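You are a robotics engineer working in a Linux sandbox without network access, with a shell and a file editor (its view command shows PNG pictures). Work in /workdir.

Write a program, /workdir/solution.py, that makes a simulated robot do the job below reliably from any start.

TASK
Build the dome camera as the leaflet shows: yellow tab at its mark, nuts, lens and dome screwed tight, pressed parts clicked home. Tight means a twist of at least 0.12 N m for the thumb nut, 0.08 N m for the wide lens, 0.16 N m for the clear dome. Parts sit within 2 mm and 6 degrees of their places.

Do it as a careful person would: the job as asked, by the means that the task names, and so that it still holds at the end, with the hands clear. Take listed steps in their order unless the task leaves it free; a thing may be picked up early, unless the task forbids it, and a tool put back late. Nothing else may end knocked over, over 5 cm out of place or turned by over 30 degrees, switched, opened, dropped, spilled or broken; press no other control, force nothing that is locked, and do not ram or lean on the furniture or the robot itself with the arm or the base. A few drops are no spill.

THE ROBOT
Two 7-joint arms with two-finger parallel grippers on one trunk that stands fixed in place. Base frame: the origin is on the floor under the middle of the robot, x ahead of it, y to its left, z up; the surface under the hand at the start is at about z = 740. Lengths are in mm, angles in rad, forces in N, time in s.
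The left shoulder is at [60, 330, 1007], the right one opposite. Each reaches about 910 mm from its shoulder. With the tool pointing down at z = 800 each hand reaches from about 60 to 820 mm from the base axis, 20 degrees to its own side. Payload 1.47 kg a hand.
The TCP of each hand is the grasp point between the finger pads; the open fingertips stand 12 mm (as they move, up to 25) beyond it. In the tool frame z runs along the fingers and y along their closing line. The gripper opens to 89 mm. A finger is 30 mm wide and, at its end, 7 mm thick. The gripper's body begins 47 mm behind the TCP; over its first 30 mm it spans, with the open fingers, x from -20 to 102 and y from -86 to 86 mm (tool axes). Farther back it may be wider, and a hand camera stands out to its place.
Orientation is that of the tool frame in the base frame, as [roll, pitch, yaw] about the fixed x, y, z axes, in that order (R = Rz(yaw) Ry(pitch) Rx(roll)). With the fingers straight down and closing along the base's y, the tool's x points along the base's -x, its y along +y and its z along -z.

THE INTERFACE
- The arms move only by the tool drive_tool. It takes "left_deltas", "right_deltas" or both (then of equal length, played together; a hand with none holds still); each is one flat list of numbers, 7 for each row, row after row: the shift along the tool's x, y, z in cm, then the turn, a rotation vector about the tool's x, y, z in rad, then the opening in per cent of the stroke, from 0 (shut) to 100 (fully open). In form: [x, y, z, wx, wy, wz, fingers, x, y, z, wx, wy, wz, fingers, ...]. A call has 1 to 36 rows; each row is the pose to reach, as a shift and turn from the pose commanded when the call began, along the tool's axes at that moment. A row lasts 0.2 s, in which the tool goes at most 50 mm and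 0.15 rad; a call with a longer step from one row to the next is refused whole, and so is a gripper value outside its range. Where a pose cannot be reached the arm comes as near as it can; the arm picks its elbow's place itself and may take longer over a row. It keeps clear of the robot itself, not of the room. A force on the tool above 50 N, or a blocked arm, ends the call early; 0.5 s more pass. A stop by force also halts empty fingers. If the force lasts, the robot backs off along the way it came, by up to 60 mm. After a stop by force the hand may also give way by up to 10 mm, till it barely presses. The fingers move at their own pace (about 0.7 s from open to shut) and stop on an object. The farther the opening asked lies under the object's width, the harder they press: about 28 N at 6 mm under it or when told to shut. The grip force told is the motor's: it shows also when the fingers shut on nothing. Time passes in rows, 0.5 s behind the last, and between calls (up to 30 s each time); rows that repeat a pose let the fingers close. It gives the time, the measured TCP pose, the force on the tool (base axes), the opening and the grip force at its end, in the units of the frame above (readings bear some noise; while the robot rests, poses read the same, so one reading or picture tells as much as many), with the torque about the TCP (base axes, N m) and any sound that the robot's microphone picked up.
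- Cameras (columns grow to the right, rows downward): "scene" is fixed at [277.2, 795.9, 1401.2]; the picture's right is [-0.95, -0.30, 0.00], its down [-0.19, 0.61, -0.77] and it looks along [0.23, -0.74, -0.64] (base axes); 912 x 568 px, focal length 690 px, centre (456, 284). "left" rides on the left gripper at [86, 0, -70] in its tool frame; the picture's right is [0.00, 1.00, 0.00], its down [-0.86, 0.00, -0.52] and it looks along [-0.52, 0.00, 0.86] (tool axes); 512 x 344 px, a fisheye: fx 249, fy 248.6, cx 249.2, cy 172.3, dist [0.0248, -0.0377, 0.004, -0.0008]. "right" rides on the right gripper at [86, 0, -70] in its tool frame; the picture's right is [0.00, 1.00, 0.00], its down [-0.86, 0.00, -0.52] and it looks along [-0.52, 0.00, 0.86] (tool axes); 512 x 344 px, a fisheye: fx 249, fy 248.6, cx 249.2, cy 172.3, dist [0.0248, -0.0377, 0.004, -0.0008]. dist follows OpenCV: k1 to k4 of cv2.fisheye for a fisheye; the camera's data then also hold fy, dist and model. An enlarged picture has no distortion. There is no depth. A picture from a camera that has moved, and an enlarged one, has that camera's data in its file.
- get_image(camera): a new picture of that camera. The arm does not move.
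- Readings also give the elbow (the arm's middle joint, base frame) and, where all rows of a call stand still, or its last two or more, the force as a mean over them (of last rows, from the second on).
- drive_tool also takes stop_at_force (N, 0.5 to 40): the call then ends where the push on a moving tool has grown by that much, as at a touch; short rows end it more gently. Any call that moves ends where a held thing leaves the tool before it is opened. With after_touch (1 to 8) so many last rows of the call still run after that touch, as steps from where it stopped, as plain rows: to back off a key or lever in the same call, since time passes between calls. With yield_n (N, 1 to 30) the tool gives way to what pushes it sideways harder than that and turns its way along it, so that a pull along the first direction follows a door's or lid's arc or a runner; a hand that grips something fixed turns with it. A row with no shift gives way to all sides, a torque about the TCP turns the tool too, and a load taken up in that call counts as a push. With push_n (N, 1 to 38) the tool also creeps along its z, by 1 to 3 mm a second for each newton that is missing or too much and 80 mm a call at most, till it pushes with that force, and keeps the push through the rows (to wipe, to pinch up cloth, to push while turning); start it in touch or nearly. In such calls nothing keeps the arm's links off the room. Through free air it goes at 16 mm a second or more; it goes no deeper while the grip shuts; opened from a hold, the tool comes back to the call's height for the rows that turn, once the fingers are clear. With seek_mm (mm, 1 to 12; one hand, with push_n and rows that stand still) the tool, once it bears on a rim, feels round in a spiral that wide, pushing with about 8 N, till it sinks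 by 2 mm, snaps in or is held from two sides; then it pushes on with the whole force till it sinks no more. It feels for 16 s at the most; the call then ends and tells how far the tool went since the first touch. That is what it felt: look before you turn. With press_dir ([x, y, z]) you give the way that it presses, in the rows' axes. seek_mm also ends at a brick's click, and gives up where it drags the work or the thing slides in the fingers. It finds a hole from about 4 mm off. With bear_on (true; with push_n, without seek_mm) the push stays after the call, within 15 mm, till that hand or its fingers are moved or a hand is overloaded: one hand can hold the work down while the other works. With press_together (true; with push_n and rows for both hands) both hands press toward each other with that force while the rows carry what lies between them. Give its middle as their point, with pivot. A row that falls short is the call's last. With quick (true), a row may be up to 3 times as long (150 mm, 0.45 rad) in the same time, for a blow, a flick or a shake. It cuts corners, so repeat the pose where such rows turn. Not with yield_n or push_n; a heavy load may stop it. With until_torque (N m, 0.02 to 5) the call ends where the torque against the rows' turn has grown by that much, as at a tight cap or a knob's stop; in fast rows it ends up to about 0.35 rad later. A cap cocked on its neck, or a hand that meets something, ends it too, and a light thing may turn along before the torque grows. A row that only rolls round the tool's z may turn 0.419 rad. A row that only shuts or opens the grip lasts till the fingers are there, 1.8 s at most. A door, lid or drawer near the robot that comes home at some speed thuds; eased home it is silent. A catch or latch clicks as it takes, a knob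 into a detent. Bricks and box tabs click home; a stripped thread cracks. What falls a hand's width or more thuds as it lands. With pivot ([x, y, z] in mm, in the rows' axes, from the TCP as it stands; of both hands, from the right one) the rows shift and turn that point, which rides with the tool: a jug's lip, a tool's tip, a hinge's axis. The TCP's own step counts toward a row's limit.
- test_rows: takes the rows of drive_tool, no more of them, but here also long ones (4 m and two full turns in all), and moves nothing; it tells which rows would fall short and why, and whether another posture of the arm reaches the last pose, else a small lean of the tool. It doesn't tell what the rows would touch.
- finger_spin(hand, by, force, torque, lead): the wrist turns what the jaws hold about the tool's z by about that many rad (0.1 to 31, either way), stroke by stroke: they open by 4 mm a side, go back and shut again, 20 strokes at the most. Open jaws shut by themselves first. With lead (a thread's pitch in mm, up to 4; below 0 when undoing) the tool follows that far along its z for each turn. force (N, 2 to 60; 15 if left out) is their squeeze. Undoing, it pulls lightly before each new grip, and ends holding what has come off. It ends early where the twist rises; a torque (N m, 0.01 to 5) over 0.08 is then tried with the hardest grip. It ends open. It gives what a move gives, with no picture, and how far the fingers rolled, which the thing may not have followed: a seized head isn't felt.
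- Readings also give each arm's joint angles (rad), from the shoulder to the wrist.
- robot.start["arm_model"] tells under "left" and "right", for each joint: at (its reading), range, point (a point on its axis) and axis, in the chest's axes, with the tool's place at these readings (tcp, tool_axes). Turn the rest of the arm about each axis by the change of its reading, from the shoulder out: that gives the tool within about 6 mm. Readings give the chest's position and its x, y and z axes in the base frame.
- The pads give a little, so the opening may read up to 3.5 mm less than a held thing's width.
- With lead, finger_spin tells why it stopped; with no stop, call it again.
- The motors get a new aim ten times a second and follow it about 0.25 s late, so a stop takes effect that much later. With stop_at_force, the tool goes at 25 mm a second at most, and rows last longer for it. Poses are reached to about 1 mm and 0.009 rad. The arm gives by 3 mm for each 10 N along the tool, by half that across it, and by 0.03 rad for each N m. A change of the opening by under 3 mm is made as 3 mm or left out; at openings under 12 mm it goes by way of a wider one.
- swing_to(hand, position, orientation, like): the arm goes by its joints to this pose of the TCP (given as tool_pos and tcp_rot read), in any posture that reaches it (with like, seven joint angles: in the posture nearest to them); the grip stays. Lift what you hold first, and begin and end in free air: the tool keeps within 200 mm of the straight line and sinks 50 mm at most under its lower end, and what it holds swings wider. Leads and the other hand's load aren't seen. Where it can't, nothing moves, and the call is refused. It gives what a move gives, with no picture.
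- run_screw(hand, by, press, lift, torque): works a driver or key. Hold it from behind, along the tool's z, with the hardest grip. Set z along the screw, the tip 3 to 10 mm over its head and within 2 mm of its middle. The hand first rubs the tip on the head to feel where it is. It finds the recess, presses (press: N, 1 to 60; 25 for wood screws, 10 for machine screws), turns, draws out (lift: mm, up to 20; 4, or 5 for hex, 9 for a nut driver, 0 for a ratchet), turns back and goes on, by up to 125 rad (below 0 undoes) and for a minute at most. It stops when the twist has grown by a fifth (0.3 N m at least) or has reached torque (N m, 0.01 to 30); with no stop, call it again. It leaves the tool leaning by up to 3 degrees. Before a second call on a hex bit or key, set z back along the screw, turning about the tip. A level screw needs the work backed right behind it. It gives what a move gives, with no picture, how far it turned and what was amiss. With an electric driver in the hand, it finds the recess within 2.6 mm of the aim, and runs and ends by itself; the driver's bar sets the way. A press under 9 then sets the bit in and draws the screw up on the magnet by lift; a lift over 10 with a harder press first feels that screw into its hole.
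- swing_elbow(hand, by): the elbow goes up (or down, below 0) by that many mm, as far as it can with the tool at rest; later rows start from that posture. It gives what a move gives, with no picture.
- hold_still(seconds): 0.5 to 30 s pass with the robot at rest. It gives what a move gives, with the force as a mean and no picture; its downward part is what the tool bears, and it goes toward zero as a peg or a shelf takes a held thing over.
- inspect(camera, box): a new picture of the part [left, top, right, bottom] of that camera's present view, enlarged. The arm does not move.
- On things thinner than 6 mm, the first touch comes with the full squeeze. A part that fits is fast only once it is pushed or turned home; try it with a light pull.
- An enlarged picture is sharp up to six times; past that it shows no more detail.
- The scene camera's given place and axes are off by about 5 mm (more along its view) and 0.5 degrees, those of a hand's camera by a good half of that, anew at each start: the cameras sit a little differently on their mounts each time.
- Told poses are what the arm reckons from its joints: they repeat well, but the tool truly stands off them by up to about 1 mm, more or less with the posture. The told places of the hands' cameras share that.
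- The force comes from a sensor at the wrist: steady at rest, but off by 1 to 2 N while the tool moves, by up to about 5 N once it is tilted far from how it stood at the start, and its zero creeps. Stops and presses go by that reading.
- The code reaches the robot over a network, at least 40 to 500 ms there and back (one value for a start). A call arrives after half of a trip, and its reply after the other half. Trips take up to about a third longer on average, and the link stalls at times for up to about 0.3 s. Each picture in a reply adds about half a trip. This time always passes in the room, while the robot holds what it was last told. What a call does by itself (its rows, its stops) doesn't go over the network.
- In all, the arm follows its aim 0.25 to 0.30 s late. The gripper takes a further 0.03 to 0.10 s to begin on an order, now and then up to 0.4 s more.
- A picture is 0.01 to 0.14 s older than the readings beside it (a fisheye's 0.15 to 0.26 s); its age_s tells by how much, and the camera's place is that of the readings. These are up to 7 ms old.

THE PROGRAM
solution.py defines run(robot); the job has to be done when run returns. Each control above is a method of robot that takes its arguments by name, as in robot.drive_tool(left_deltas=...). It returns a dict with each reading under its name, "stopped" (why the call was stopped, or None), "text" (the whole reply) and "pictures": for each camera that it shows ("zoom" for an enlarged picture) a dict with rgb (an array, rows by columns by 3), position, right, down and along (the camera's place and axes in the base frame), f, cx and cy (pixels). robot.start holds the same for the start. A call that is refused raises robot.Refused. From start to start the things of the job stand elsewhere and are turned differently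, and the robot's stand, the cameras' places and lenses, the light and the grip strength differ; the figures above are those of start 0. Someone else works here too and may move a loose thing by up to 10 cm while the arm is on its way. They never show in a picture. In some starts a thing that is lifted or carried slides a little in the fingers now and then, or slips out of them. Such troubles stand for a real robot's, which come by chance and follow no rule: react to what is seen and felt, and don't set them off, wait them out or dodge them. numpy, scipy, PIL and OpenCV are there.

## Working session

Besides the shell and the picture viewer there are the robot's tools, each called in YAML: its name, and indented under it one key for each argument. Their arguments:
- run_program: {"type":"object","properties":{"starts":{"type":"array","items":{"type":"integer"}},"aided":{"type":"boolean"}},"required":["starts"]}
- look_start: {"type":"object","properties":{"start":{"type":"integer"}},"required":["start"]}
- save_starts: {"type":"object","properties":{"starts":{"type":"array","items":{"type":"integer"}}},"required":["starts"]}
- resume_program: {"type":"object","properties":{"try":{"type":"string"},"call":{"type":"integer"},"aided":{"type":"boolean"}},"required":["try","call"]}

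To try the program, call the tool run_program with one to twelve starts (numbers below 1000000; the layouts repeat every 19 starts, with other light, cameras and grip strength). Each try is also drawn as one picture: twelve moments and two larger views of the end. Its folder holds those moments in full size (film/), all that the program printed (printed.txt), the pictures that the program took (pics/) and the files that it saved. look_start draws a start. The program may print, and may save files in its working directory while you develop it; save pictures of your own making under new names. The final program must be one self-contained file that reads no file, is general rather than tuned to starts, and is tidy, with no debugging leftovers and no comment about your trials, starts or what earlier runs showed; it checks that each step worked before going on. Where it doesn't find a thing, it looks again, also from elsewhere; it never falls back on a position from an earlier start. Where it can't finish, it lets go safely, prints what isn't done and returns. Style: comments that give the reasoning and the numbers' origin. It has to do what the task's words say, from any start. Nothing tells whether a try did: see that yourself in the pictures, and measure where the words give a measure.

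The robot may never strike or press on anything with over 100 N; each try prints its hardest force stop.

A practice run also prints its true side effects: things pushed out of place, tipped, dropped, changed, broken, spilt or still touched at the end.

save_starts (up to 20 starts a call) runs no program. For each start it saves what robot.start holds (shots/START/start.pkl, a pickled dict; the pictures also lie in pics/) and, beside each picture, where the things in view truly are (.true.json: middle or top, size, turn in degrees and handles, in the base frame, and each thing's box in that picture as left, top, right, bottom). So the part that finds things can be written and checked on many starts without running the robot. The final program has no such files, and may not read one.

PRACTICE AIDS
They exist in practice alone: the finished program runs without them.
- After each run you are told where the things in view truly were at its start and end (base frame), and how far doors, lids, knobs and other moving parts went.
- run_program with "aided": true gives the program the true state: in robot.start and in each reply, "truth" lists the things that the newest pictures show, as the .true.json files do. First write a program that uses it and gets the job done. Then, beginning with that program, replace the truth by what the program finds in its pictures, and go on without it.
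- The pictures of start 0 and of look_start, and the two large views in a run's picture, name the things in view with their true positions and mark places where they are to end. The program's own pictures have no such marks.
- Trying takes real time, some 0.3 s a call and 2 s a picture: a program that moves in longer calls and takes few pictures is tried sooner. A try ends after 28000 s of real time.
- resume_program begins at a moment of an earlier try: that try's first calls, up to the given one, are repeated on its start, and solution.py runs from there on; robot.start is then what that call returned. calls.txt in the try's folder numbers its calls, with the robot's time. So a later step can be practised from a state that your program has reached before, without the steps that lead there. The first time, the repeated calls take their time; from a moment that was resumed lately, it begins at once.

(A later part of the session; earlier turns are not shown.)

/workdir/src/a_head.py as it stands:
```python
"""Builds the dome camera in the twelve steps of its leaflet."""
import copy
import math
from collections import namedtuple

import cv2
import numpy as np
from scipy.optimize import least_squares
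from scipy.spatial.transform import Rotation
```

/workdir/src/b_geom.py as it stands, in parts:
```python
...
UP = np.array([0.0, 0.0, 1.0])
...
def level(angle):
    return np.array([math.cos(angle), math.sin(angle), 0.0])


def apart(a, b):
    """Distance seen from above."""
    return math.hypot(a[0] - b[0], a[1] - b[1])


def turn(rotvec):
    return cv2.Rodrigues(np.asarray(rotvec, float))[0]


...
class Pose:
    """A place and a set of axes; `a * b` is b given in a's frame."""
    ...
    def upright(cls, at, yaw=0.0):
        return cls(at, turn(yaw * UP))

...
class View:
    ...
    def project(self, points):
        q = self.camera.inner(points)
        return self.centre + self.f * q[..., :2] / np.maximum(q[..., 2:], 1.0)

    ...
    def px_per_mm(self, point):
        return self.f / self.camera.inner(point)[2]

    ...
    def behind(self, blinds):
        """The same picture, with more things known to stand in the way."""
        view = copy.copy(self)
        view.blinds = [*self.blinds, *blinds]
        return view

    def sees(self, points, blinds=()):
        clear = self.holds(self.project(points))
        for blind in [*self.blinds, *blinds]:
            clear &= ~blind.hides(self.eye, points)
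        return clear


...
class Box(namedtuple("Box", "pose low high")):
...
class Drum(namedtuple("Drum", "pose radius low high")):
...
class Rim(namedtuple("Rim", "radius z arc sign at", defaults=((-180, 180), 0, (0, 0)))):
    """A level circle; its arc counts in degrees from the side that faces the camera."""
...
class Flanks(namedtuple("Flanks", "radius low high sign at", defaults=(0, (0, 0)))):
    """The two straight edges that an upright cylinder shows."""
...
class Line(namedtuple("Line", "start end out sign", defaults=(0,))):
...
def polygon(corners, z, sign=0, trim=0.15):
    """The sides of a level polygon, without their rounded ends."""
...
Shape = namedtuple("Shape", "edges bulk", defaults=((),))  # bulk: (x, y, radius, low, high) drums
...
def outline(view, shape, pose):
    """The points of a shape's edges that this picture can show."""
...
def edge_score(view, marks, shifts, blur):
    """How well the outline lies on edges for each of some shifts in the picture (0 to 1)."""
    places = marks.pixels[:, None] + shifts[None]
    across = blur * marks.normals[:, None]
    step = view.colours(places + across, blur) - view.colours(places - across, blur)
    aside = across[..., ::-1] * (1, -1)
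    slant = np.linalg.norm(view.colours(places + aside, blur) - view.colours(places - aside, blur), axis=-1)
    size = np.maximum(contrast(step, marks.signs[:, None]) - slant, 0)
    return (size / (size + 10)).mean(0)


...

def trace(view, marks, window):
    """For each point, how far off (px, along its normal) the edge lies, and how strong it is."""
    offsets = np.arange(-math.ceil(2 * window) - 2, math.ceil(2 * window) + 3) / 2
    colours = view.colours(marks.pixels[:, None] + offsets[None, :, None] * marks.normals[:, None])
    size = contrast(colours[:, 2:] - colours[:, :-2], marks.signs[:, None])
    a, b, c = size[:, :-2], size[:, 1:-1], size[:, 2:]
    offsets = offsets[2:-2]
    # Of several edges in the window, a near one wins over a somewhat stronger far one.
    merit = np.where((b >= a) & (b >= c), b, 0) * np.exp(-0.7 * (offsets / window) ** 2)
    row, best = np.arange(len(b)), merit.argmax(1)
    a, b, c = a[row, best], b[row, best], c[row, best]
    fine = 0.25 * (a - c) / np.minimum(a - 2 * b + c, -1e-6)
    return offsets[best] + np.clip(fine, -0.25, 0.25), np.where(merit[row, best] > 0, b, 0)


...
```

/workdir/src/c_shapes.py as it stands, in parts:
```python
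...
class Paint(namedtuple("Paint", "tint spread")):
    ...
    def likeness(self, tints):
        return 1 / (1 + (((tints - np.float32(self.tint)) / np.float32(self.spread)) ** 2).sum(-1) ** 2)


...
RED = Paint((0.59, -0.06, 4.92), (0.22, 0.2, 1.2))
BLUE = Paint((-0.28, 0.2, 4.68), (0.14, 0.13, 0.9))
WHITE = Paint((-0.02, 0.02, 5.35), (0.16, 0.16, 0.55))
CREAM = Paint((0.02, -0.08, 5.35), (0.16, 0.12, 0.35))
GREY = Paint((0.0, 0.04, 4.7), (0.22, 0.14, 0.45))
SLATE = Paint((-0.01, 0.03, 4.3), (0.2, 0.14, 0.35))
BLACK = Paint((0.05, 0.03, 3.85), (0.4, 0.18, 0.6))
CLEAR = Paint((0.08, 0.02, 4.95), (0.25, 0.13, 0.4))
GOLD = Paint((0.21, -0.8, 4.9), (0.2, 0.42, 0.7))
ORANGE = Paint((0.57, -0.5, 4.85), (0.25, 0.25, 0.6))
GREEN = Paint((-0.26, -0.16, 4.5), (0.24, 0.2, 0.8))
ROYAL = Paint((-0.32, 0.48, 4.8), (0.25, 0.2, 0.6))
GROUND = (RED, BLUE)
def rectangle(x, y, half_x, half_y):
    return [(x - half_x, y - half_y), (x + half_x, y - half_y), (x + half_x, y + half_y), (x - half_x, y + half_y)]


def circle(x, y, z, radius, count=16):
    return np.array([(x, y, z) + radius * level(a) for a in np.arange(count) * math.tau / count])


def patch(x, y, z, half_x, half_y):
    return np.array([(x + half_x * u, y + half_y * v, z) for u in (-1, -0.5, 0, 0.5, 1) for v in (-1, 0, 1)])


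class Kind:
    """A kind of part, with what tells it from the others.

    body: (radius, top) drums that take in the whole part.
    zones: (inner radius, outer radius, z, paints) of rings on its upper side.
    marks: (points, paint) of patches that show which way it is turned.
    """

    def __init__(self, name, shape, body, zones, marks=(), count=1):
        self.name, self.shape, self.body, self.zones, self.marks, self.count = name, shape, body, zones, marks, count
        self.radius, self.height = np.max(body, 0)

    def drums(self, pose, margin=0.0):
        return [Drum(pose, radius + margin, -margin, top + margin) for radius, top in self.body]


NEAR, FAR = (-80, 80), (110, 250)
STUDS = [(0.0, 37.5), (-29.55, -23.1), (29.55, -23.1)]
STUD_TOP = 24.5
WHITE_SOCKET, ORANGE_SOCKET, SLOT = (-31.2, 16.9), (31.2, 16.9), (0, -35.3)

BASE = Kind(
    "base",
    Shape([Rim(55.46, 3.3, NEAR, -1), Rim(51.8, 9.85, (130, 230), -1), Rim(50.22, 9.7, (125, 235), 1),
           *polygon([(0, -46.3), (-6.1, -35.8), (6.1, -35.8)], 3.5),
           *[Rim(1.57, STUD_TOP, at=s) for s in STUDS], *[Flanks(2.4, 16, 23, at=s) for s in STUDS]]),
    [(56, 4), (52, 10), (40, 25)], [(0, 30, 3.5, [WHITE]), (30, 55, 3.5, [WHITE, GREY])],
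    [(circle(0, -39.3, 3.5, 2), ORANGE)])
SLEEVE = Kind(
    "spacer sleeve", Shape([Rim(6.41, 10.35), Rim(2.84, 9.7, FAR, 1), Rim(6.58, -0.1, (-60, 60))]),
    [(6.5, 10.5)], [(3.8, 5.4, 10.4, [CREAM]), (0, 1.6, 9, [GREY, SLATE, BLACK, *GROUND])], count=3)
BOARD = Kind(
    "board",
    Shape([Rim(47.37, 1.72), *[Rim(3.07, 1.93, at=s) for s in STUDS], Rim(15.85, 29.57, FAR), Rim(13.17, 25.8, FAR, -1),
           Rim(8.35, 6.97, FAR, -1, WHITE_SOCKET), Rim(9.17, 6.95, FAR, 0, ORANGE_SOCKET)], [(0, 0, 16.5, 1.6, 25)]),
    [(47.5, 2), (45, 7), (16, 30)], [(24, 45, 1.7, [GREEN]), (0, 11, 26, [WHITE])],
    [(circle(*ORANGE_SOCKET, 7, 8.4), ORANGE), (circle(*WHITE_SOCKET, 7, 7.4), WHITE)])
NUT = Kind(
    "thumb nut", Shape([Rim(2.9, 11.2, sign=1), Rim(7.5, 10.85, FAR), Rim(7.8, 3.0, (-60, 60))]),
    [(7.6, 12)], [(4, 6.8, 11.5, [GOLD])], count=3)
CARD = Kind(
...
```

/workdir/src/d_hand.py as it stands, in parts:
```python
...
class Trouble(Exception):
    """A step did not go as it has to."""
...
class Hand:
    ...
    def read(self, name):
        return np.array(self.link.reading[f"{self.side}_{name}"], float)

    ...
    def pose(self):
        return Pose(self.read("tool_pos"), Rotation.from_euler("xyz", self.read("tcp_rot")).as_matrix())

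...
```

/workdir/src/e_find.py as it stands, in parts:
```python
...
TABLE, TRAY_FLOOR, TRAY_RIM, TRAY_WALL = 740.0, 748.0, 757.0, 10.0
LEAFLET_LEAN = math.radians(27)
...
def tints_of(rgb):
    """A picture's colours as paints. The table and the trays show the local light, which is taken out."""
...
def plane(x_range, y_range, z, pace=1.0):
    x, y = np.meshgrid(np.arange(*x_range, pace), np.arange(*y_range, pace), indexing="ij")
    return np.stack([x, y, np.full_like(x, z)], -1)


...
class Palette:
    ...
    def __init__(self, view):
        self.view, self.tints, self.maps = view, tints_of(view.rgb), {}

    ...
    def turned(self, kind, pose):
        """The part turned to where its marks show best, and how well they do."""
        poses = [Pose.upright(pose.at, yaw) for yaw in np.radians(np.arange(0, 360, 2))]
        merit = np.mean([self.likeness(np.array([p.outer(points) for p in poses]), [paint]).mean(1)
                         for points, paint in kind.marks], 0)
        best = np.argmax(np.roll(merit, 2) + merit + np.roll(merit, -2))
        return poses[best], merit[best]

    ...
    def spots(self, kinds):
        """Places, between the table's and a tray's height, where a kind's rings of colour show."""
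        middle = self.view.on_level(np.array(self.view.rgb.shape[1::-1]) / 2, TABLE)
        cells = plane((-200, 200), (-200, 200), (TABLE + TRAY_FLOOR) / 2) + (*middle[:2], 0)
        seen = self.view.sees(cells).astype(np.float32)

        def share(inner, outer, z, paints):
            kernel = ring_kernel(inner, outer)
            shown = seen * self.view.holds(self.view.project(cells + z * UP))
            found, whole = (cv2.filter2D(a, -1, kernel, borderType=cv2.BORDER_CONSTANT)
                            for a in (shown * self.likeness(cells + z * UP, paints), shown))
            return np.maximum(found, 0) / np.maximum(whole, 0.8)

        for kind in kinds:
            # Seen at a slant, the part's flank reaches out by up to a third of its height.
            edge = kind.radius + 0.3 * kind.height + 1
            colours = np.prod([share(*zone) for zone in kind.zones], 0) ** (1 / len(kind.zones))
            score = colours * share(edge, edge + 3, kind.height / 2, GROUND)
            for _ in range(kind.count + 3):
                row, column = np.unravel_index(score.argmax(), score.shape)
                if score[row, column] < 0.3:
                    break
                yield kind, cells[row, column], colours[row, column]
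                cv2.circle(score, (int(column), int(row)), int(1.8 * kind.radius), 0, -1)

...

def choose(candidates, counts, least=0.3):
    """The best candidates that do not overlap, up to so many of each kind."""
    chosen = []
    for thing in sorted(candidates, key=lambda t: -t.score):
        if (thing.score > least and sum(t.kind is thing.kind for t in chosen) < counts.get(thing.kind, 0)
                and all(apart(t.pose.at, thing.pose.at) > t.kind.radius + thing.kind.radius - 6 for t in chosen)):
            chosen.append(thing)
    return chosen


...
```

```bash
cd /workdir; python3 - <<'EOF'
p='/workdir/src/c_shapes.py'; s=open(p).read()
i=s.index('class Kind:')
s=s[:i]+'''class Kind:
    """A kind of part in one of its postures, with what tells it from the others.

    body: (radius, top) or (radius, top, x, y) drums that take in the whole part.
    zones: (inner radius, outer radius, z, paints) of rings on its upper side.
    marks: (points, paint) of patches that show which way it is turned.
    part: the same part in the posture in which it is built in, if this is another one.
    """

    def __init__(self, name, shape, body, zones, marks=(), count=1, part=None):
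        self.name, self.shape, self.zones, self.marks, self.count = name, shape, zones, marks, count
        self.body = [(*drum, 0, 0)[:4] for drum in body]
        self.radius = max(radius + math.hypot(x, y) for radius, _, x, y in self.body)
        self.height = max(drum[1] for drum in self.body)
        self.part = part or self

    def drums(self, pose, margin=0.0):
        return [Drum(pose * Pose((x, y, 0)), radius + margin, -margin, top + margin) for radius, top, x, y in self.body]


NEAR, FAR = (-80, 80), (110, 250)
STUDS = [(0.0, 37.5), (-29.55, -23.1), (29.55, -23.1)]
STUD_TOP = 24.5
WHITE_SOCKET, ORANGE_SOCKET, SLOT = (-31.2, 16.9), (31.2, 16.9), (0, -35.3)

BASE = Kind(
    "base",
    Shape([Rim(55.46, 3.3, NEAR, -1), Rim(51.8, 9.85, (130, 230), -1), Rim(50.22, 9.7, (125, 235), 1),
           *polygon([(0, -46.3), (-6.1, -35.8), (6.1, -35.8)], 3.5),
           *[Rim(1.57, STUD_TOP, at=s) for s in STUDS], *[Flanks(2.4, 16, 23, at=s) for s in STUDS]]),
    [(56, 4), (52, 10), *[(2.4, STUD_TOP, *s) for s in STUDS]],
    [(0, 30, 3.5, [WHITE]), (30, 55, 3.5, [WHITE, GREY])], [(circle(0, -39.3, 3.5, 2), ORANGE)])
SLEEVE = Kind(
    "spacer sleeve", Shape([Rim(6.41, 10.35), Rim(2.84, 9.7, FAR, 1), Rim(6.58, -0.1, (-60, 60))]),
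    [(6.5, 10.5)], [(3.8, 5.4, 10.4, [CREAM]), (0, 1.6, 9, [GREY, SLATE, BLACK, *GROUND])], count=3)
BOARD = Kind(
    "board",
    Shape([Rim(47.37, 1.72), *[Rim(3.07, 1.93, at=s) for s in STUDS], Rim(15.85, 29.57, FAR), Rim(13.17, 25.8, FAR, -1),
           Rim(8.35, 6.97, FAR, -1, WHITE_SOCKET), Rim(9.17, 6.95, FAR, 0, ORANGE_SOCKET)], [(0, 0, 16.5, 1.6, 25)]),
    [(47.5, 2), (16, 29.6), (8.4, 7, *WHITE_SOCKET), (9.2, 7, *ORANGE_SOCKET), *[(6, 7, x, SLOT[1]) for x in (-8, 0, 8)]],
    [(24, 45, 1.7, [GREEN]), (0, 11, 26, [WHITE])],
    [(circle(*ORANGE_SOCKET, 7, 8.4), ORANGE), (circle(*WHITE_SOCKET, 7, 7.4), WHITE)])
NUT = Kind(
    "thumb nut", Shape([Rim(2.9, 11.2, sign=1), Rim(7.5, 10.85, FAR), Rim(7.8, 3.0, (-60, 60))]),
    [(7.6, 12)], [(4, 6.8, 11.5, [GOLD])], count=3)
# The card is built in on its edge, with its label to -y. It comes lying flat, with that edge to +y.
CARD = Kind(
    "radio card",
    Shape([*polygon(rectangle(0, 0.1, 10.85, 2.9), 13.8),
           *[Line((-6, -3.3, z), (6, -3.3, z), (0, 0, out), -1) for z, out in ((6.1, -1), (11.9, 1))],
           *[Line((-8, 3 * s, 0.3), (8, 3 * s, 0.3), (0, s, 0)) for s in (-1, 1)]],
          [(x, 0, 3.2, 0, 13.6) for x in (-7.5, -3.75, 0, 3.75, 7.5)]),
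    [(4.5, 14, x, 0) for x in (-7.5, 0, 7.5)], [(0, 2.5, 13.8, [ROYAL])],
    [(patch(0, 0, 13.8, 9, 1.2), ROYAL), (patch(0, 0, 0, 6, 1.5)[:, [0, 2, 1]] + (0, -3.3, 9), WHITE)])
FLAT_CARD = Kind(
    "radio card",
    Shape([*polygon(rectangle(0, -2.04, 7.87, 2.91), 6.6, -1), *polygon(rectangle(0, -0.1, 10.85, 6.78), 6.1),
           *polygon(rectangle(0, 0, 10.85, 6.97), 0.3)], [(-4, 0, 6.6, 0, 6), (4, 0, 6.6, 0, 6)]),
    [(8.5, 6.6, x, 0) for x in (-4.4, 4.4)], [(0, 8, 6.5, [WHITE, ROYAL])],
    [(patch(0, -2, 6.6, 6, 1.5), WHITE), (patch(0, 4, 6.3, 8, 1.2), ROYAL)], part=CARD)
CAPSULE = Kind(
    "drying capsule",
    Shape([Rim(6.82, 12.6, FAR), Rim(6.83, 12.45, NEAR, -1), Rim(7.2, 0.25, (-60, 60)), Flanks(6.9, 3, 11)]),
    [(7, 13)], [(0, 6, 12.6, [ORANGE])])
MICROPHONE = Kind(
    "microphone", Shape([Rim(4.53, 13.43, sign=1), Rim(5.39, 13.26, FAR), Rim(5.94, 0.26, (-60, 60))]),
    [(5.9, 13.5)], [(0, 2.2, 13.4, [SLATE]), (2.2, 3.4, 13.4, [SLATE]), (4.6, 5.6, 13.4, [WHITE, GREY])])
MODULE = Kind(
    "night module",
    Shape([Rim(12.55, 0, (-50, 50)), Rim(12.47, 7.96, NEAR, 1), Rim(5.36, 19.93, at=(0, 5)),
           *[Line((7 * s, -3, 18.8), (7 * s, 3, 18.8), (s, 0, 0)) for s in (-1, 1)],
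           *polygon([(-11.0, -0.4), (-13.3, -0.4), (-11.4, -6.9), (-9.6, -5.8)], 7.5, -1)],
          [(0, -3, 7, 9, 18.5), (0, 3, 7, 9, 18.5)]),
    [(12.5, 8), (7, 19, 0, -3), (7, 20, 0, 3.5)], [(0, 10, 9, [BLACK, SLATE])],
    [(np.array([11.9 * level(a) + 7.5 * UP for a in np.radians([187, 191, 196, 201, 205])]), GOLD)])
IR_RING = Kind(
    "infrared ring",
    Shape([Rim(22.36, 1.38, (-110, 110)), Rim(16.53, 0.95, NEAR, 1), Rim(16.94, 7.92, NEAR), Rim(11.4, 14.77, NEAR),
           Rim(12.72, 13.73, FAR)], [(0, 0, 13, 0, 13)]),
    [(22.4, 3), (17, 8), (13, 15)], [(12, 15.5, 9, [BLACK, SLATE]), (18, 21.8, 1.5, [GREY, WHITE])])
LENS = Kind(
    "wide lens",
    Shape([Rim(14.8, 11.1, FAR, 1), Rim(14.98, -0.2, (-60, 60), 1), Rim(11.39, 12.45), Flanks(14.92, 1, 10, 1)]),
    [(15, 13)], [(0, 11, 11, [BLACK]), (11, 14, 11, [BLACK])])
SEAL = Kind(
    "light seal", Shape([Rim(18.31, 9.34), Rim(15.46, 9.17), Rim(18.4, -0.25, NEAR, 1)]),
    [(18.4, 10)], [(15.8, 18, 9.4, [GREY, SLATE]), (0, 10, 5, GROUND)])
HOUSING = Kind(
    "housing", Shape([Rim(55.54, 0, (-35, 35)), Rim(55.52, 25.48, (-120, 120)), Rim(25.13, 39.97, (-60, 60), 1)]),
    [(55.5, 26), (42, 30), (27.2, 41)], [(31, 53, 28, [WHITE]), (0, 15, 41, [BLACK, *GROUND])])
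LINER = Kind(
    "dome liner", Shape([Rim(19.49, 22.36), Rim(26.22, 0.5, (-50, 50), 1), Rim(20.96, 23.0, (140, 220), 1)]),
    [(26.5, 14), (23, 24)], [(21, 24.5, 18, [BLACK, SLATE]), (0, 8, 12, [BLACK, *GROUND])])
DOME = Kind(
    "clear dome", Shape([Rim(29.59, 0, NEAR), Rim(27.38, 9.08), Rim(29.34, 9.0, FAR)]),
    [(29.6, 9), (27.5, 32), (20, 46)], [(27.6, 29.2, 8, [CLEAR]), (10, 22, 9, GROUND)])
PARTS = [SLEEVE, BOARD, NUT, CARD, CAPSULE, MICROPHONE, MODULE, IR_RING, LENS, SEAL, HOUSING, LINER, DOME]
POSTURES = [*PARTS, FLAT_CARD]

# The work as it looks with the board on (15 mm up) and with the housing on (4 mm up).
DECK = Kind(
    "base with its board",
    Shape([Rim(55.46, 3.3, (-60, 60), -1), Rim(47.37, 16.72), Rim(15.85, 44.57, FAR),
           Rim(8.35, 21.97, FAR, -1, WHITE_SOCKET), Rim(9.17, 21.95, FAR, 0, ORANGE_SOCKET),
           *polygon(rectangle(*SLOT, 13, 5.7), 22), *polygon([(0, -46.7), (-4, -42), (4, -42)], 16.7, -1)],
          [(0, 0, 16.5, 16.6, 40)]),
    [(56, 4), (52, 10), (47.5, 17), (16, 44.6)], [(26, 45, 16.7, [GREEN]), (50, 55, 6, [WHITE, GREY])],
    [(circle(*ORANGE_SOCKET, 22, 8.4), ORANGE), (circle(*WHITE_SOCKET, 22, 7.4), WHITE)])
SHELL = Kind(
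    "base with its housing",
    Shape([Rim(55.54, 4, (-35, 35)), Rim(55.52, 29.48, (-120, 120)), Rim(25.13, 43.97, (-60, 60), 1)]),
    [(55.5, 30), (42, 34), (27.2, 45)], [(31, 53, 32, [WHITE])])


'''
open(p,'w').write(s)

p='/workdir/src/e_find.py'; s=open(p).read()
i=s.index('def choose(')
s=s[:i]+'''def choose(candidates, counts):
    """The best candidates that do not overlap, up to so many of each part. True ones score 0.3 to 0.95."""
    chosen = []
    for thing in sorted(candidates, key=lambda t: -t.score):
        part = thing.kind.part
        if (thing.score > 0.25 and sum(t.kind.part is part for t in chosen) < counts[part]
                and all(apart(t.pose.at, thing.pose.at) > t.kind.radius + thing.kind.radius - 6 for t in chosen)):
            chosen.append(thing)
    return chosen


class Ground:
    """Where a set of pictures shows the bare trays and the bare table."""

    def __init__(self, views):
        self.views, self.masks = views, []
        for view in views:
            tints = tints_of(view.rgb)
            self.masks.append({paint: (paint.likeness(tints) > 0.5).astype(np.uint8) for paint in GROUND})

    def shows(self, cells, paint):
        found = np.zeros(cells.shape[:2], bool)
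        for view, masks in zip(self.views, self.masks):
            found |= cv2.remap(masks[paint], view.project(cells).astype(np.float32), None, cv2.INTER_NEAREST) > 0
        return found

    @staticmethod
    def patches(mask, cells, least_area, width):
        """The points of each large patch in a mask, less its holes and all that is narrower than `width`."""
        pace = np.linalg.norm(cells[1, 0] - cells[0, 0])
        mask = mask.astype(np.uint8)
        cv2.drawContours(mask, cv2.findContours(mask, cv2.RETR_EXTERNAL, cv2.CHAIN_APPROX_SIMPLE)[0], -1, 1, -1)
        mask = cv2.morphologyEx(mask, cv2.MORPH_OPEN, np.ones((int(width / pace) | 1,) * 2, np.uint8))
        count, labels = cv2.connectedComponents(mask)
        return [cells[labels == i] for i in range(1, count) if (labels == i).sum() * pace ** 2 > least_area]

    def trays(self):
        """A tray is red in some picture, and none shows the table through its rim or its foot."""
        cells = plane((200, 900), (-700, 700), TRAY_RIM, 2.0)
        mask = self.shows(cells, RED) & ~self.shows(cells, BLUE) & ~self.shows(cells - (TRAY_RIM - TABLE) * UP, BLUE)
        trays = []
        for points in self.patches(mask, cells, 150 ** 2, 60):
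            middle, size, angle = cv2.minAreaRect(points[:, :2].astype(np.float32))
            half = np.array(size) / 2
            trays.append(Box(Pose.upright((*middle, 0), math.radians(angle)), (*-half, TABLE), (*half, TRAY_RIM)))
        return trays

    def leaflet(self):
        """The leaflet, as a slab that leans back from the straight front edge of a wide patch of paper."""
        cells = plane((550, 950), (-600, 600), TABLE, 2.0)
        seen = np.any([view.sees(cells) for view in self.views], 0)
        for points in self.patches(seen & ~self.shows(cells, RED) & ~self.shows(cells, BLUE), cells, 250 * 20, 16):
            ys = np.unique(points[:, 1])
            xs = np.array([points[points[:, 1] == y, 0].min() for y in ys])
            lines = [np.polyfit(ys[[i, i + 60]], xs[[i, i + 60]], 1) for i in range(0, len(ys) - 60, 5)]
            edge = max((np.flatnonzero(np.abs(np.polyval(line, ys) - xs) < 4) for line in lines), key=len, default=[])
            if len(edge) > 100:
                slope, x = np.polyfit(ys[edge], xs[edge], 1)
                foot = Pose.upright((x, 0, TABLE), -math.atan(slope)) * Pose((0, 0, 0), turn((0, LEAFLET_LEAN, 0)))
                return [Box(foot, (0, ys[edge[0]] - 15, 0), (150, ys[edge[-1]] + 15, 320))]
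        return []

    def table(self):
        """The outline of the table, as far as it is in the pictures."""
        cells = plane((150, 950), (-750, 750), TABLE, 5.0)
        patches = self.patches(self.shows(cells, RED) | self.shows(cells, BLUE), cells, 150 ** 2, 25)
        if not patches:
            raise Trouble("the table is not to be seen")
        return cv2.convexHull(np.concatenate(patches)[:, :2].astype(np.float32))


def tray_walls(tray):
    for axis in (0, 1):
        for end in (tray.low[axis], tray.high[axis] - TRAY_WALL):
            low, high = list(tray.low), list(tray.high)
            low[axis], high[axis] = end, end + TRAY_WALL
            yield Box(tray.pose, low, high)


'''
s=s.replace("self.view, self.tints, self.maps = view, tints_of(view.rgb), {}","self.view, self.tints, self.maps = view.behind([]), tints_of(view.rgb), {}")
s=s.replace("for _ in range(kind.count + 3):","for _ in range(kind.count + 2):").replace("if score[row, column] < 0.3:","if score[row, column] < 0.33:")
open(p,'w').write(s)

p='/workdir/src/b_geom.py'; s=open(p).read()
s=s.replace('''        view = copy.copy(self)
        view.blinds = [*self.blinds, *blinds]
''','''        view = copy.copy(self)
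        view.blinds, view._smooth = [*self.blinds, *blinds], {}
''') if 'view = copy.copy' in s else s
s=s.replace('''def trace(view''','''def turn_onto(view, shape, pose, reach):
    """Turns an upright shape, by up to `reach` rad, to where its outline fits best."""
    poses = [pose * Pose.upright((0, 0, 0), angle) for angle in np.arange(-reach, reach + 0.01, 0.02)]
    blur = max(1.0, round(0.6 * view.px_per_mm(pose.at)) / 2)
    return max(poses, key=lambda p: edge_score(view, outline(view, shape, p), np.zeros((1, 2)), blur)[0])


def trace(view''')
s=s.replace('''    places = marks.pixels[:, None] + shifts[None]
''','''    if not len(marks.points):
        return np.zeros(len(shifts))
    places = marks.pixels[:, None] + shifts[None]
''')
open(p,'w').write(s)
p='/workdir/src/a_head.py'; s=open(p).read()
s=s.replace('''        view = copy.copy(self)
        view.blinds = [*self.blinds, *blinds]
''','''        view = copy.copy(self)
        view.blinds, view._smooth = [*self.blinds, *blinds], {}
''')
open(p,'w').write(s)
EOF
grep -n "_smooth = " src/*.py; grep -n "^class Box\|^def _span\|^def slide_onto" src/*.py; df -h /workdir | tail -1; du -sh runs; ls runs/033_start20 runs/033_start20/pics | head -30
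```

```text
src/b_geom.py:80:        self._smooth = {}
src/b_geom.py:112:        view.blinds, view._smooth = [*self.blinds, *blinds], {}
src/b_geom.py:122:def _span(start, step, low, high):
src/b_geom.py:133:class Box(namedtuple("Box", "pose low high")):
src/b_geom.py:253:def slide_onto(view, shape, pose, reach):
/dev/vda        252G  2.8G   79G   4% /
1.3G	runs
runs/033_start20:
calls.txt
film
film.png
pics
printed.txt
solution.py
truth.pkl
views.pkl

runs/033_start20/pics:
000_left.json
000_left.png
000_right.json
000_right.png
000_scene.json
000_scene.png
009_zoom.json
009_zoom.png
011_zoom.json
011_zoom.png
013_zoom.json
013_zoom.png
016_zoom.json
016_zoom.png
019_zoom.json
019_zoom.png
023_zoom.json
023_zoom.png
029_zoom.json
```

```bash
cd /workdir && ls && wc -l src/*.py && cat src/a_head.py src/b_geom.py
```

```text
__pycache__
ba.py
dev.py
e1.py
e10.py
e11.py
e12.py
e13.py
e14.py
e15.py
e16.py
e2.py
e3.py
e4.py
e5.py
e6.py
e7.py
e8.py
e9.py
lib.py
mk.sh
mont.py
pics
res.sh
runs
shots
solution.py
src
start0
sv.py
t1.py
t10.py
t11.py
t12.py
t13.py
t14.py
t15.py
t16.py
t17.py
t18.py
t2.py
t3.py
t4.py
t5.py
t6.py
t7.py
t8.py
t9.py
tmp
tools.py
xdev.py
xexp.py
   10 src/a_head.py
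  333 src/b_geom.py
  152 src/c_shapes.py
  205 src/d_hand.py
  182 src/e_find.py
  882 total
"""Builds the dome camera in the twelve steps of its leaflet."""
import copy
import math
from collections import namedtuple

import cv2
import numpy as np
from scipy.optimize import least_squares
from scipy.spatial.transform import Rotation

# ----------------------------------------------------------------------------------------------
# Frames and pictures
# ----------------------------------------------------------------------------------------------
UP = np.array([0.0, 0.0, 1.0])


def unit(v):
    return v / np.maximum(np.linalg.norm(v, axis=-1, keepdims=True), 1e-12)


def wrap(angle):
    return (angle + math.pi) % math.tau - math.pi


def heading(v):
    return math.atan2(v[1], v[0])


def level(angle):
    return np.array([math.cos(angle), math.sin(angle), 0.0])


def apart(a, b):
    """Distance seen from above."""
    return math.hypot(a[0] - b[0], a[1] - b[1])


def turn(rotvec):
    return cv2.Rodrigues(np.asarray(rotvec, float))[0]


def turn_of(matrix):
    return Rotation.from_matrix(matrix).as_rotvec()


class Pose:
    """A place and a set of axes; `a * b` is b given in a's frame."""

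    def __init__(self, at=(0, 0, 0), axes=None):
        self.at = np.array(at, float)
        self.axes = np.eye(3) if axes is None else axes

    @classmethod
    def upright(cls, at, yaw=0.0):
        return cls(at, turn(yaw * UP))

    def __mul__(self, other):
        return Pose(self.outer(other.at), self.axes @ other.axes)

    def inverse(self):
        return Pose(-self.at @ self.axes, self.axes.T)

    def outer(self, points):
        return np.asarray(points, float) @ self.axes.T + self.at

    def inner(self, points):
        return (np.asarray(points, float) - self.at) @ self.axes

    def shifted(self, by):
        return Pose(self.at + by, self.axes)

    @property
    def yaw(self):
        return heading(self.axes[:, 0])

    @property
    def lean(self):
        return math.acos(min(1.0, abs(self.axes[2, 2])))


class View:
    """An enlarged (undistorted) picture with the pose of its camera."""

    def __init__(self, picture, camera, blinds=()):
        self.rgb = picture["rgb"]
        self.f = picture["f"]
        self.centre = np.array([picture["cx"], picture["cy"]])
        self.camera = camera
        self.blinds = list(blinds)
        self._smooth = {}

    @property
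    def eye(self):
        return self.camera.at

    def project(self, points):
        q = self.camera.inner(points)
        return self.centre + self.f * q[..., :2] / np.maximum(q[..., 2:], 1.0)

    def on_level(self, pixels, z):
        q = (np.asarray(pixels, float) - self.centre) / self.f
        ray = np.concatenate([q, np.ones_like(q[..., :1])], -1) @ self.camera.axes.T
        return self.eye + ray * (z - self.eye[2]) / ray[..., 2:]

    def px_per_mm(self, point):
        return self.f / self.camera.inner(point)[2]

    def holds(self, pixels, margin=3):
        limit = np.array(self.rgb.shape[1::-1]) - 1 - margin
        return ((pixels >= margin) & (pixels <= limit)).all(-1)

    def colours(self, pixels, blur=1.0):
        """The smoothed picture at an array of pixel places (rows x columns x 2)."""
        if blur not in self._smooth:
            self._smooth[blur] = cv2.GaussianBlur(self.rgb.astype(np.float32), (0, 0), blur)
        return cv2.remap(self._smooth[blur], pixels.astype(np.float32), None, cv2.INTER_LINEAR,
                         borderMode=cv2.BORDER_REPLICATE)

    def behind(self, blinds):
        """The same picture, with more things known to stand in the way."""
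        view = copy.copy(self)
        view.blinds, view._smooth = [*self.blinds, *blinds], {}
        return view

    def sees(self, points, blinds=()):
        clear = self.holds(self.project(points))
        for blind in [*self.blinds, *blinds]:
            clear &= ~blind.hides(self.eye, points)
        return clear


def _span(start, step, low, high):
    """The stretch of t over which start + t * step lies between low and high."""
    step = np.where(np.abs(step) < 1e-9, 1e-9, step)
    a, b = (low - start) / step, (high - start) / step
    return np.minimum(a, b), np.maximum(a, b)


def _outside(excess):
    return np.linalg.norm(np.maximum(excess, 0), axis=-1) + np.minimum(excess.max(-1), 0)


class Box(namedtuple("Box", "pose low high")):
    def hides(self, eye, points):
        start = self.pose.inner(eye)
        enter, leave = _span(start, self.pose.inner(points) - start, np.array(self.low), np.array(self.high))
        return np.maximum(enter.max(-1), 0) < np.minimum(leave.min(-1), 0.995)

    def distance(self, points):
        """How far points are from the box; below zero inside it."""
        q = self.pose.inner(points)
        return _outside(np.maximum(self.low - q, q - self.high))


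class Drum(namedtuple("Drum", "pose radius low high")):
    def hides(self, eye, points):
        start = self.pose.inner(eye)
        step = self.pose.inner(points) - start
        enter, leave = _span(start[2], step[..., 2], self.low, self.high)
        a = np.maximum((step[..., :2] ** 2).sum(-1), 1e-9)
        b = step[..., :2] @ start[:2]
        root = np.sqrt(np.maximum(b * b - a * (start[:2] @ start[:2] - self.radius ** 2), 0))
        enter, leave = np.maximum(enter, (-b - root) / a), np.minimum(leave, (-b + root) / a)
        return np.maximum(enter, 0) < np.minimum(leave, 0.995)

    def distance(self, points):
        q = self.pose.inner(points)
        return _outside(np.stack([np.hypot(q[..., 0], q[..., 1]) - self.radius,
                                  np.maximum(self.low - q[..., 2], q[..., 2] - self.high)], -1))


# ----------------------------------------------------------------------------------------------
# Fitting the outline of a known shape to a picture
# ----------------------------------------------------------------------------------------------
# Each kind of edge gives points on it, its direction there and the side that counts as outside,
# all in the shape's own frame. `sign` is +1 where that side is the brighter one, -1 where it is
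# the darker one and 0 where this depends on what lies behind.
class Rim(namedtuple("Rim", "radius z arc sign at", defaults=((-180, 180), 0, (0, 0)))):
    """A level circle; its arc counts in degrees from the side that faces the camera."""

    def points(self, eye):
        first, last = np.radians(self.arc)
        count = int(np.clip(8 * (last - first) * self.radius ** 0.3, 8, 70))
        angle = heading(eye[:2] - self.at) + first + (last - first) * (np.arange(count) + 0.5) / count
        out = np.stack([np.cos(angle), np.sin(angle), 0 * angle], 1)
        return out * self.radius + (*self.at, self.z), np.cross(UP, out), out


class Flanks(namedtuple("Flanks", "radius low high sign at", defaults=(0, (0, 0)))):
    """The two straight edges that an upright cylinder shows."""

    def points(self, eye):
        to_eye = eye[:2] - self.at
        half = math.acos(min(1.0, self.radius / np.linalg.norm(to_eye)))
        count = 10 if half > 1.0 else 0
        out = np.repeat([level(heading(to_eye) + half), level(heading(to_eye) - half)], count, 0)
        z = np.tile(np.linspace(self.low, self.high, count), 2)
        return out * self.radius + (*self.at, 0) + np.outer(z, UP), np.tile(UP, (2 * count, 1)), out


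class Line(namedtuple("Line", "start end out sign", defaults=(0,))):
    def points(self, eye):
        along = np.subtract(self.end, self.start)
        count = 12
        return (np.linspace(self.start, self.end, count), np.tile(unit(along), (count, 1)),
                np.tile(np.array(self.out, float), (count, 1)))


def polygon(corners, z, sign=0, trim=0.15):
    """The sides of a level polygon, without their rounded ends."""
    corners = np.array([(x, y, z) for x, y in corners], float)
    lines = []
    for a, b in zip(corners, np.roll(corners, -1, 0)):
        out = unit(np.cross(b - a, UP))
        out *= np.sign(out @ (a - corners.mean(0)))
        lines.append(Line(a + trim * (b - a), b - trim * (b - a), out, sign))
    return lines


Shape = namedtuple("Shape", "edges bulk", defaults=((),))  # bulk: (x, y, radius, low, high) drums
Marks = namedtuple("Marks", "points pixels normals signs groups")
Fit = namedtuple("Fit", "pose support count")


def bulk_of(shape, pose, margin=0.0):
    return [Drum(pose * Pose((x, y, 0)), radius + margin, low - margin, high + margin)
            for x, y, radius, low, high in shape.bulk]


def outline(view, shape, pose):
    """The points of a shape's edges that this picture can show."""
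    eye = pose.inner(view.eye)
    pieces = [edge.points(eye) for edge in shape.edges]
    points, along, out = (np.concatenate(p) for p in zip(*pieces))
    groups = np.repeat(np.arange(len(pieces)), [len(p[0]) for p in pieces])
    keep = view.sees(pose.outer(points), bulk_of(shape, pose, -0.4))
    points, along, out, groups = points[keep], along[keep], out[keep], groups[keep]
    pixels = view.project(pose.outer(points))
    normals = unit(view.project(pose.outer(points + 0.1 * along)) - pixels)[:, ::-1] * (1, -1)
    normals *= np.sign(((view.project(pose.outer(points + 0.1 * out)) - pixels) * normals).sum(1))[:, None]
    return Marks(points, pixels, normals, np.array([e.sign for e in shape.edges])[groups], groups)


def contrast(step, signs):
    """How strong a colour step is, given which way its brightness has to go."""
    size = np.linalg.norm(step, axis=-1)
    return np.where(signs * step.sum(-1) < 0, 0.0, size)


def edge_score(view, marks, shifts, blur):
    """How well the outline lies on edges for each of some shifts in the picture (0 to 1)."""
    if not len(marks.points):
        return np.zeros(len(shifts))
    places = marks.pixels[:, None] + shifts[None]
    across = blur * marks.normals[:, None]
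    step = view.colours(places + across, blur) - view.colours(places - across, blur)
    aside = across[..., ::-1] * (1, -1)
    slant = np.linalg.norm(view.colours(places + aside, blur) - view.colours(places - aside, blur), axis=-1)
    size = np.maximum(contrast(step, marks.signs[:, None]) - slant, 0)
    return (size / (size + 10)).mean(0)


def slide_onto(view, shape, pose, reach):
    """Shifts a shape, at its height and by up to `reach` mm, to where its outline fits best."""
    for _ in range(2):
        marks = outline(view, shape, pose)
        if len(marks.points) < 12:
            return pose
        middle = pose.outer(marks.points.mean(0))
        span = reach * view.px_per_mm(middle)
        pace = max(1.0, round(span / 10) / 2)
        grid = np.arange(-math.ceil(span / pace), math.ceil(span / pace) + 1) * pace
        shifts = np.stack(np.meshgrid(grid, grid), -1).reshape(-1, 2)
        shifts = shifts[np.linalg.norm(shifts, axis=1) <= span + pace]
        best = shifts[np.argmax(edge_score(view, marks, shifts, max(1.0, 0.6 * pace)))]
        pose = pose.shifted(view.on_level(view.project(middle) + best, middle[2]) - middle)
        reach = max(0.8, 0.25 * reach)
    return pose


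def turn_onto(view, shape, pose, reach):
    """Turns an upright shape, by up to `reach` rad, to where its outline fits best."""
    poses = [pose * Pose.upright((0, 0, 0), angle) for angle in np.arange(-reach, reach + 0.01, 0.02)]
    blur = max(1.0, round(0.6 * view.px_per_mm(pose.at)) / 2)
    return max(poses, key=lambda p: edge_score(view, outline(view, shape, p), np.zeros((1, 2)), blur)[0])


def trace(view, marks, window):
    """For each point, how far off (px, along its normal) the edge lies, and how strong it is."""
    offsets = np.arange(-math.ceil(2 * window) - 2, math.ceil(2 * window) + 3) / 2
    colours = view.colours(marks.pixels[:, None] + offsets[None, :, None] * marks.normals[:, None])
    size = contrast(colours[:, 2:] - colours[:, :-2], marks.signs[:, None])
    a, b, c = size[:, :-2], size[:, 1:-1], size[:, 2:]
    offsets = offsets[2:-2]
    # Of several edges in the window, a near one wins over a somewhat stronger far one.
    merit = np.where((b >= a) & (b >= c), b, 0) * np.exp(-0.7 * (offsets / window) ** 2)
    row, best = np.arange(len(b)), merit.argmax(1)
    a, b, c = a[row, best], b[row, best], c[row, best]
    fine = 0.25 * (a - c) / np.minimum(a - 2 * b + c, -1e-6)
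    return offsets[best] + np.clip(fine, -0.25, 0.25), np.where(merit[row, best] > 0, b, 0)


def settle(sights, pose, slack, windows=(1.0, 0.6, 0.4, 0.4), prior=None):
    """Least-squares fit of one pose to the edges near the outlines of some (view, shape) pairs.

    `slack` says how far the pose may plausibly lie from `prior` (by default the pose given): mm
    along and rad about the frame's axes. The support is the share of the outline found on an edge.
    """
    prior = prior or pose
    slack = np.array(slack, float)

    def moved(x):
        return Pose(prior.at + x[:3] * slack[:3], turn(x[3:] * slack[3:]) @ prior.axes)

    def misses(x):
        pose = moved(x)
        return np.concatenate([((view.project(pose.outer(marks.points)) - found) * marks.normals).sum(1) / scale
                               for view, marks, found, scale in traced])

    x = np.r_[pose.at - prior.at, turn_of(pose.axes @ prior.axes.T)] / slack
    for window in windows:
        traced, size, pixel = [], [], []
        for view, shape in sights:
            marks = outline(view, shape, moved(x))
            if len(marks.points):
                scale = view.px_per_mm(moved(x).outer(marks.points.mean(0)))
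                offset, strength = trace(view, marks, max(window * scale, 1.5))
                traced.append((view, marks, marks.pixels + offset[:, None] * marks.normals, scale))
                size += list(strength)
                pixel += [1 / scale] * len(strength)
        if len(size) < 12:
            return Fit(moved(x), 0.0, 0)
        size, pixel = np.array(size), np.array(pixel)
        # Neighbouring points share their errors, so each counts as good to 0.25 mm only.
        weight = np.where(size > 1.5, size / (size + 4), 0) / 0.25
        spread = np.maximum(0.25 * window, 0.5 * pixel)
        for _ in range(4):
            miss = misses(x)
            slope = np.stack([misses(x + 1e-3 * e) - miss for e in np.eye(6)], 1) / 1e-3
            trust = weight ** 2 / (1 + (miss / spread) ** 2)
            x = x - np.linalg.solve(slope.T @ (slope * trust[:, None]) + np.eye(6), slope.T @ (trust * miss) + x)
    on_edge = (size > 1.5) & (np.abs(misses(x)) < np.maximum(0.2, pixel))
    return Fit(moved(x), float(on_edge.mean()), len(on_edge))
```

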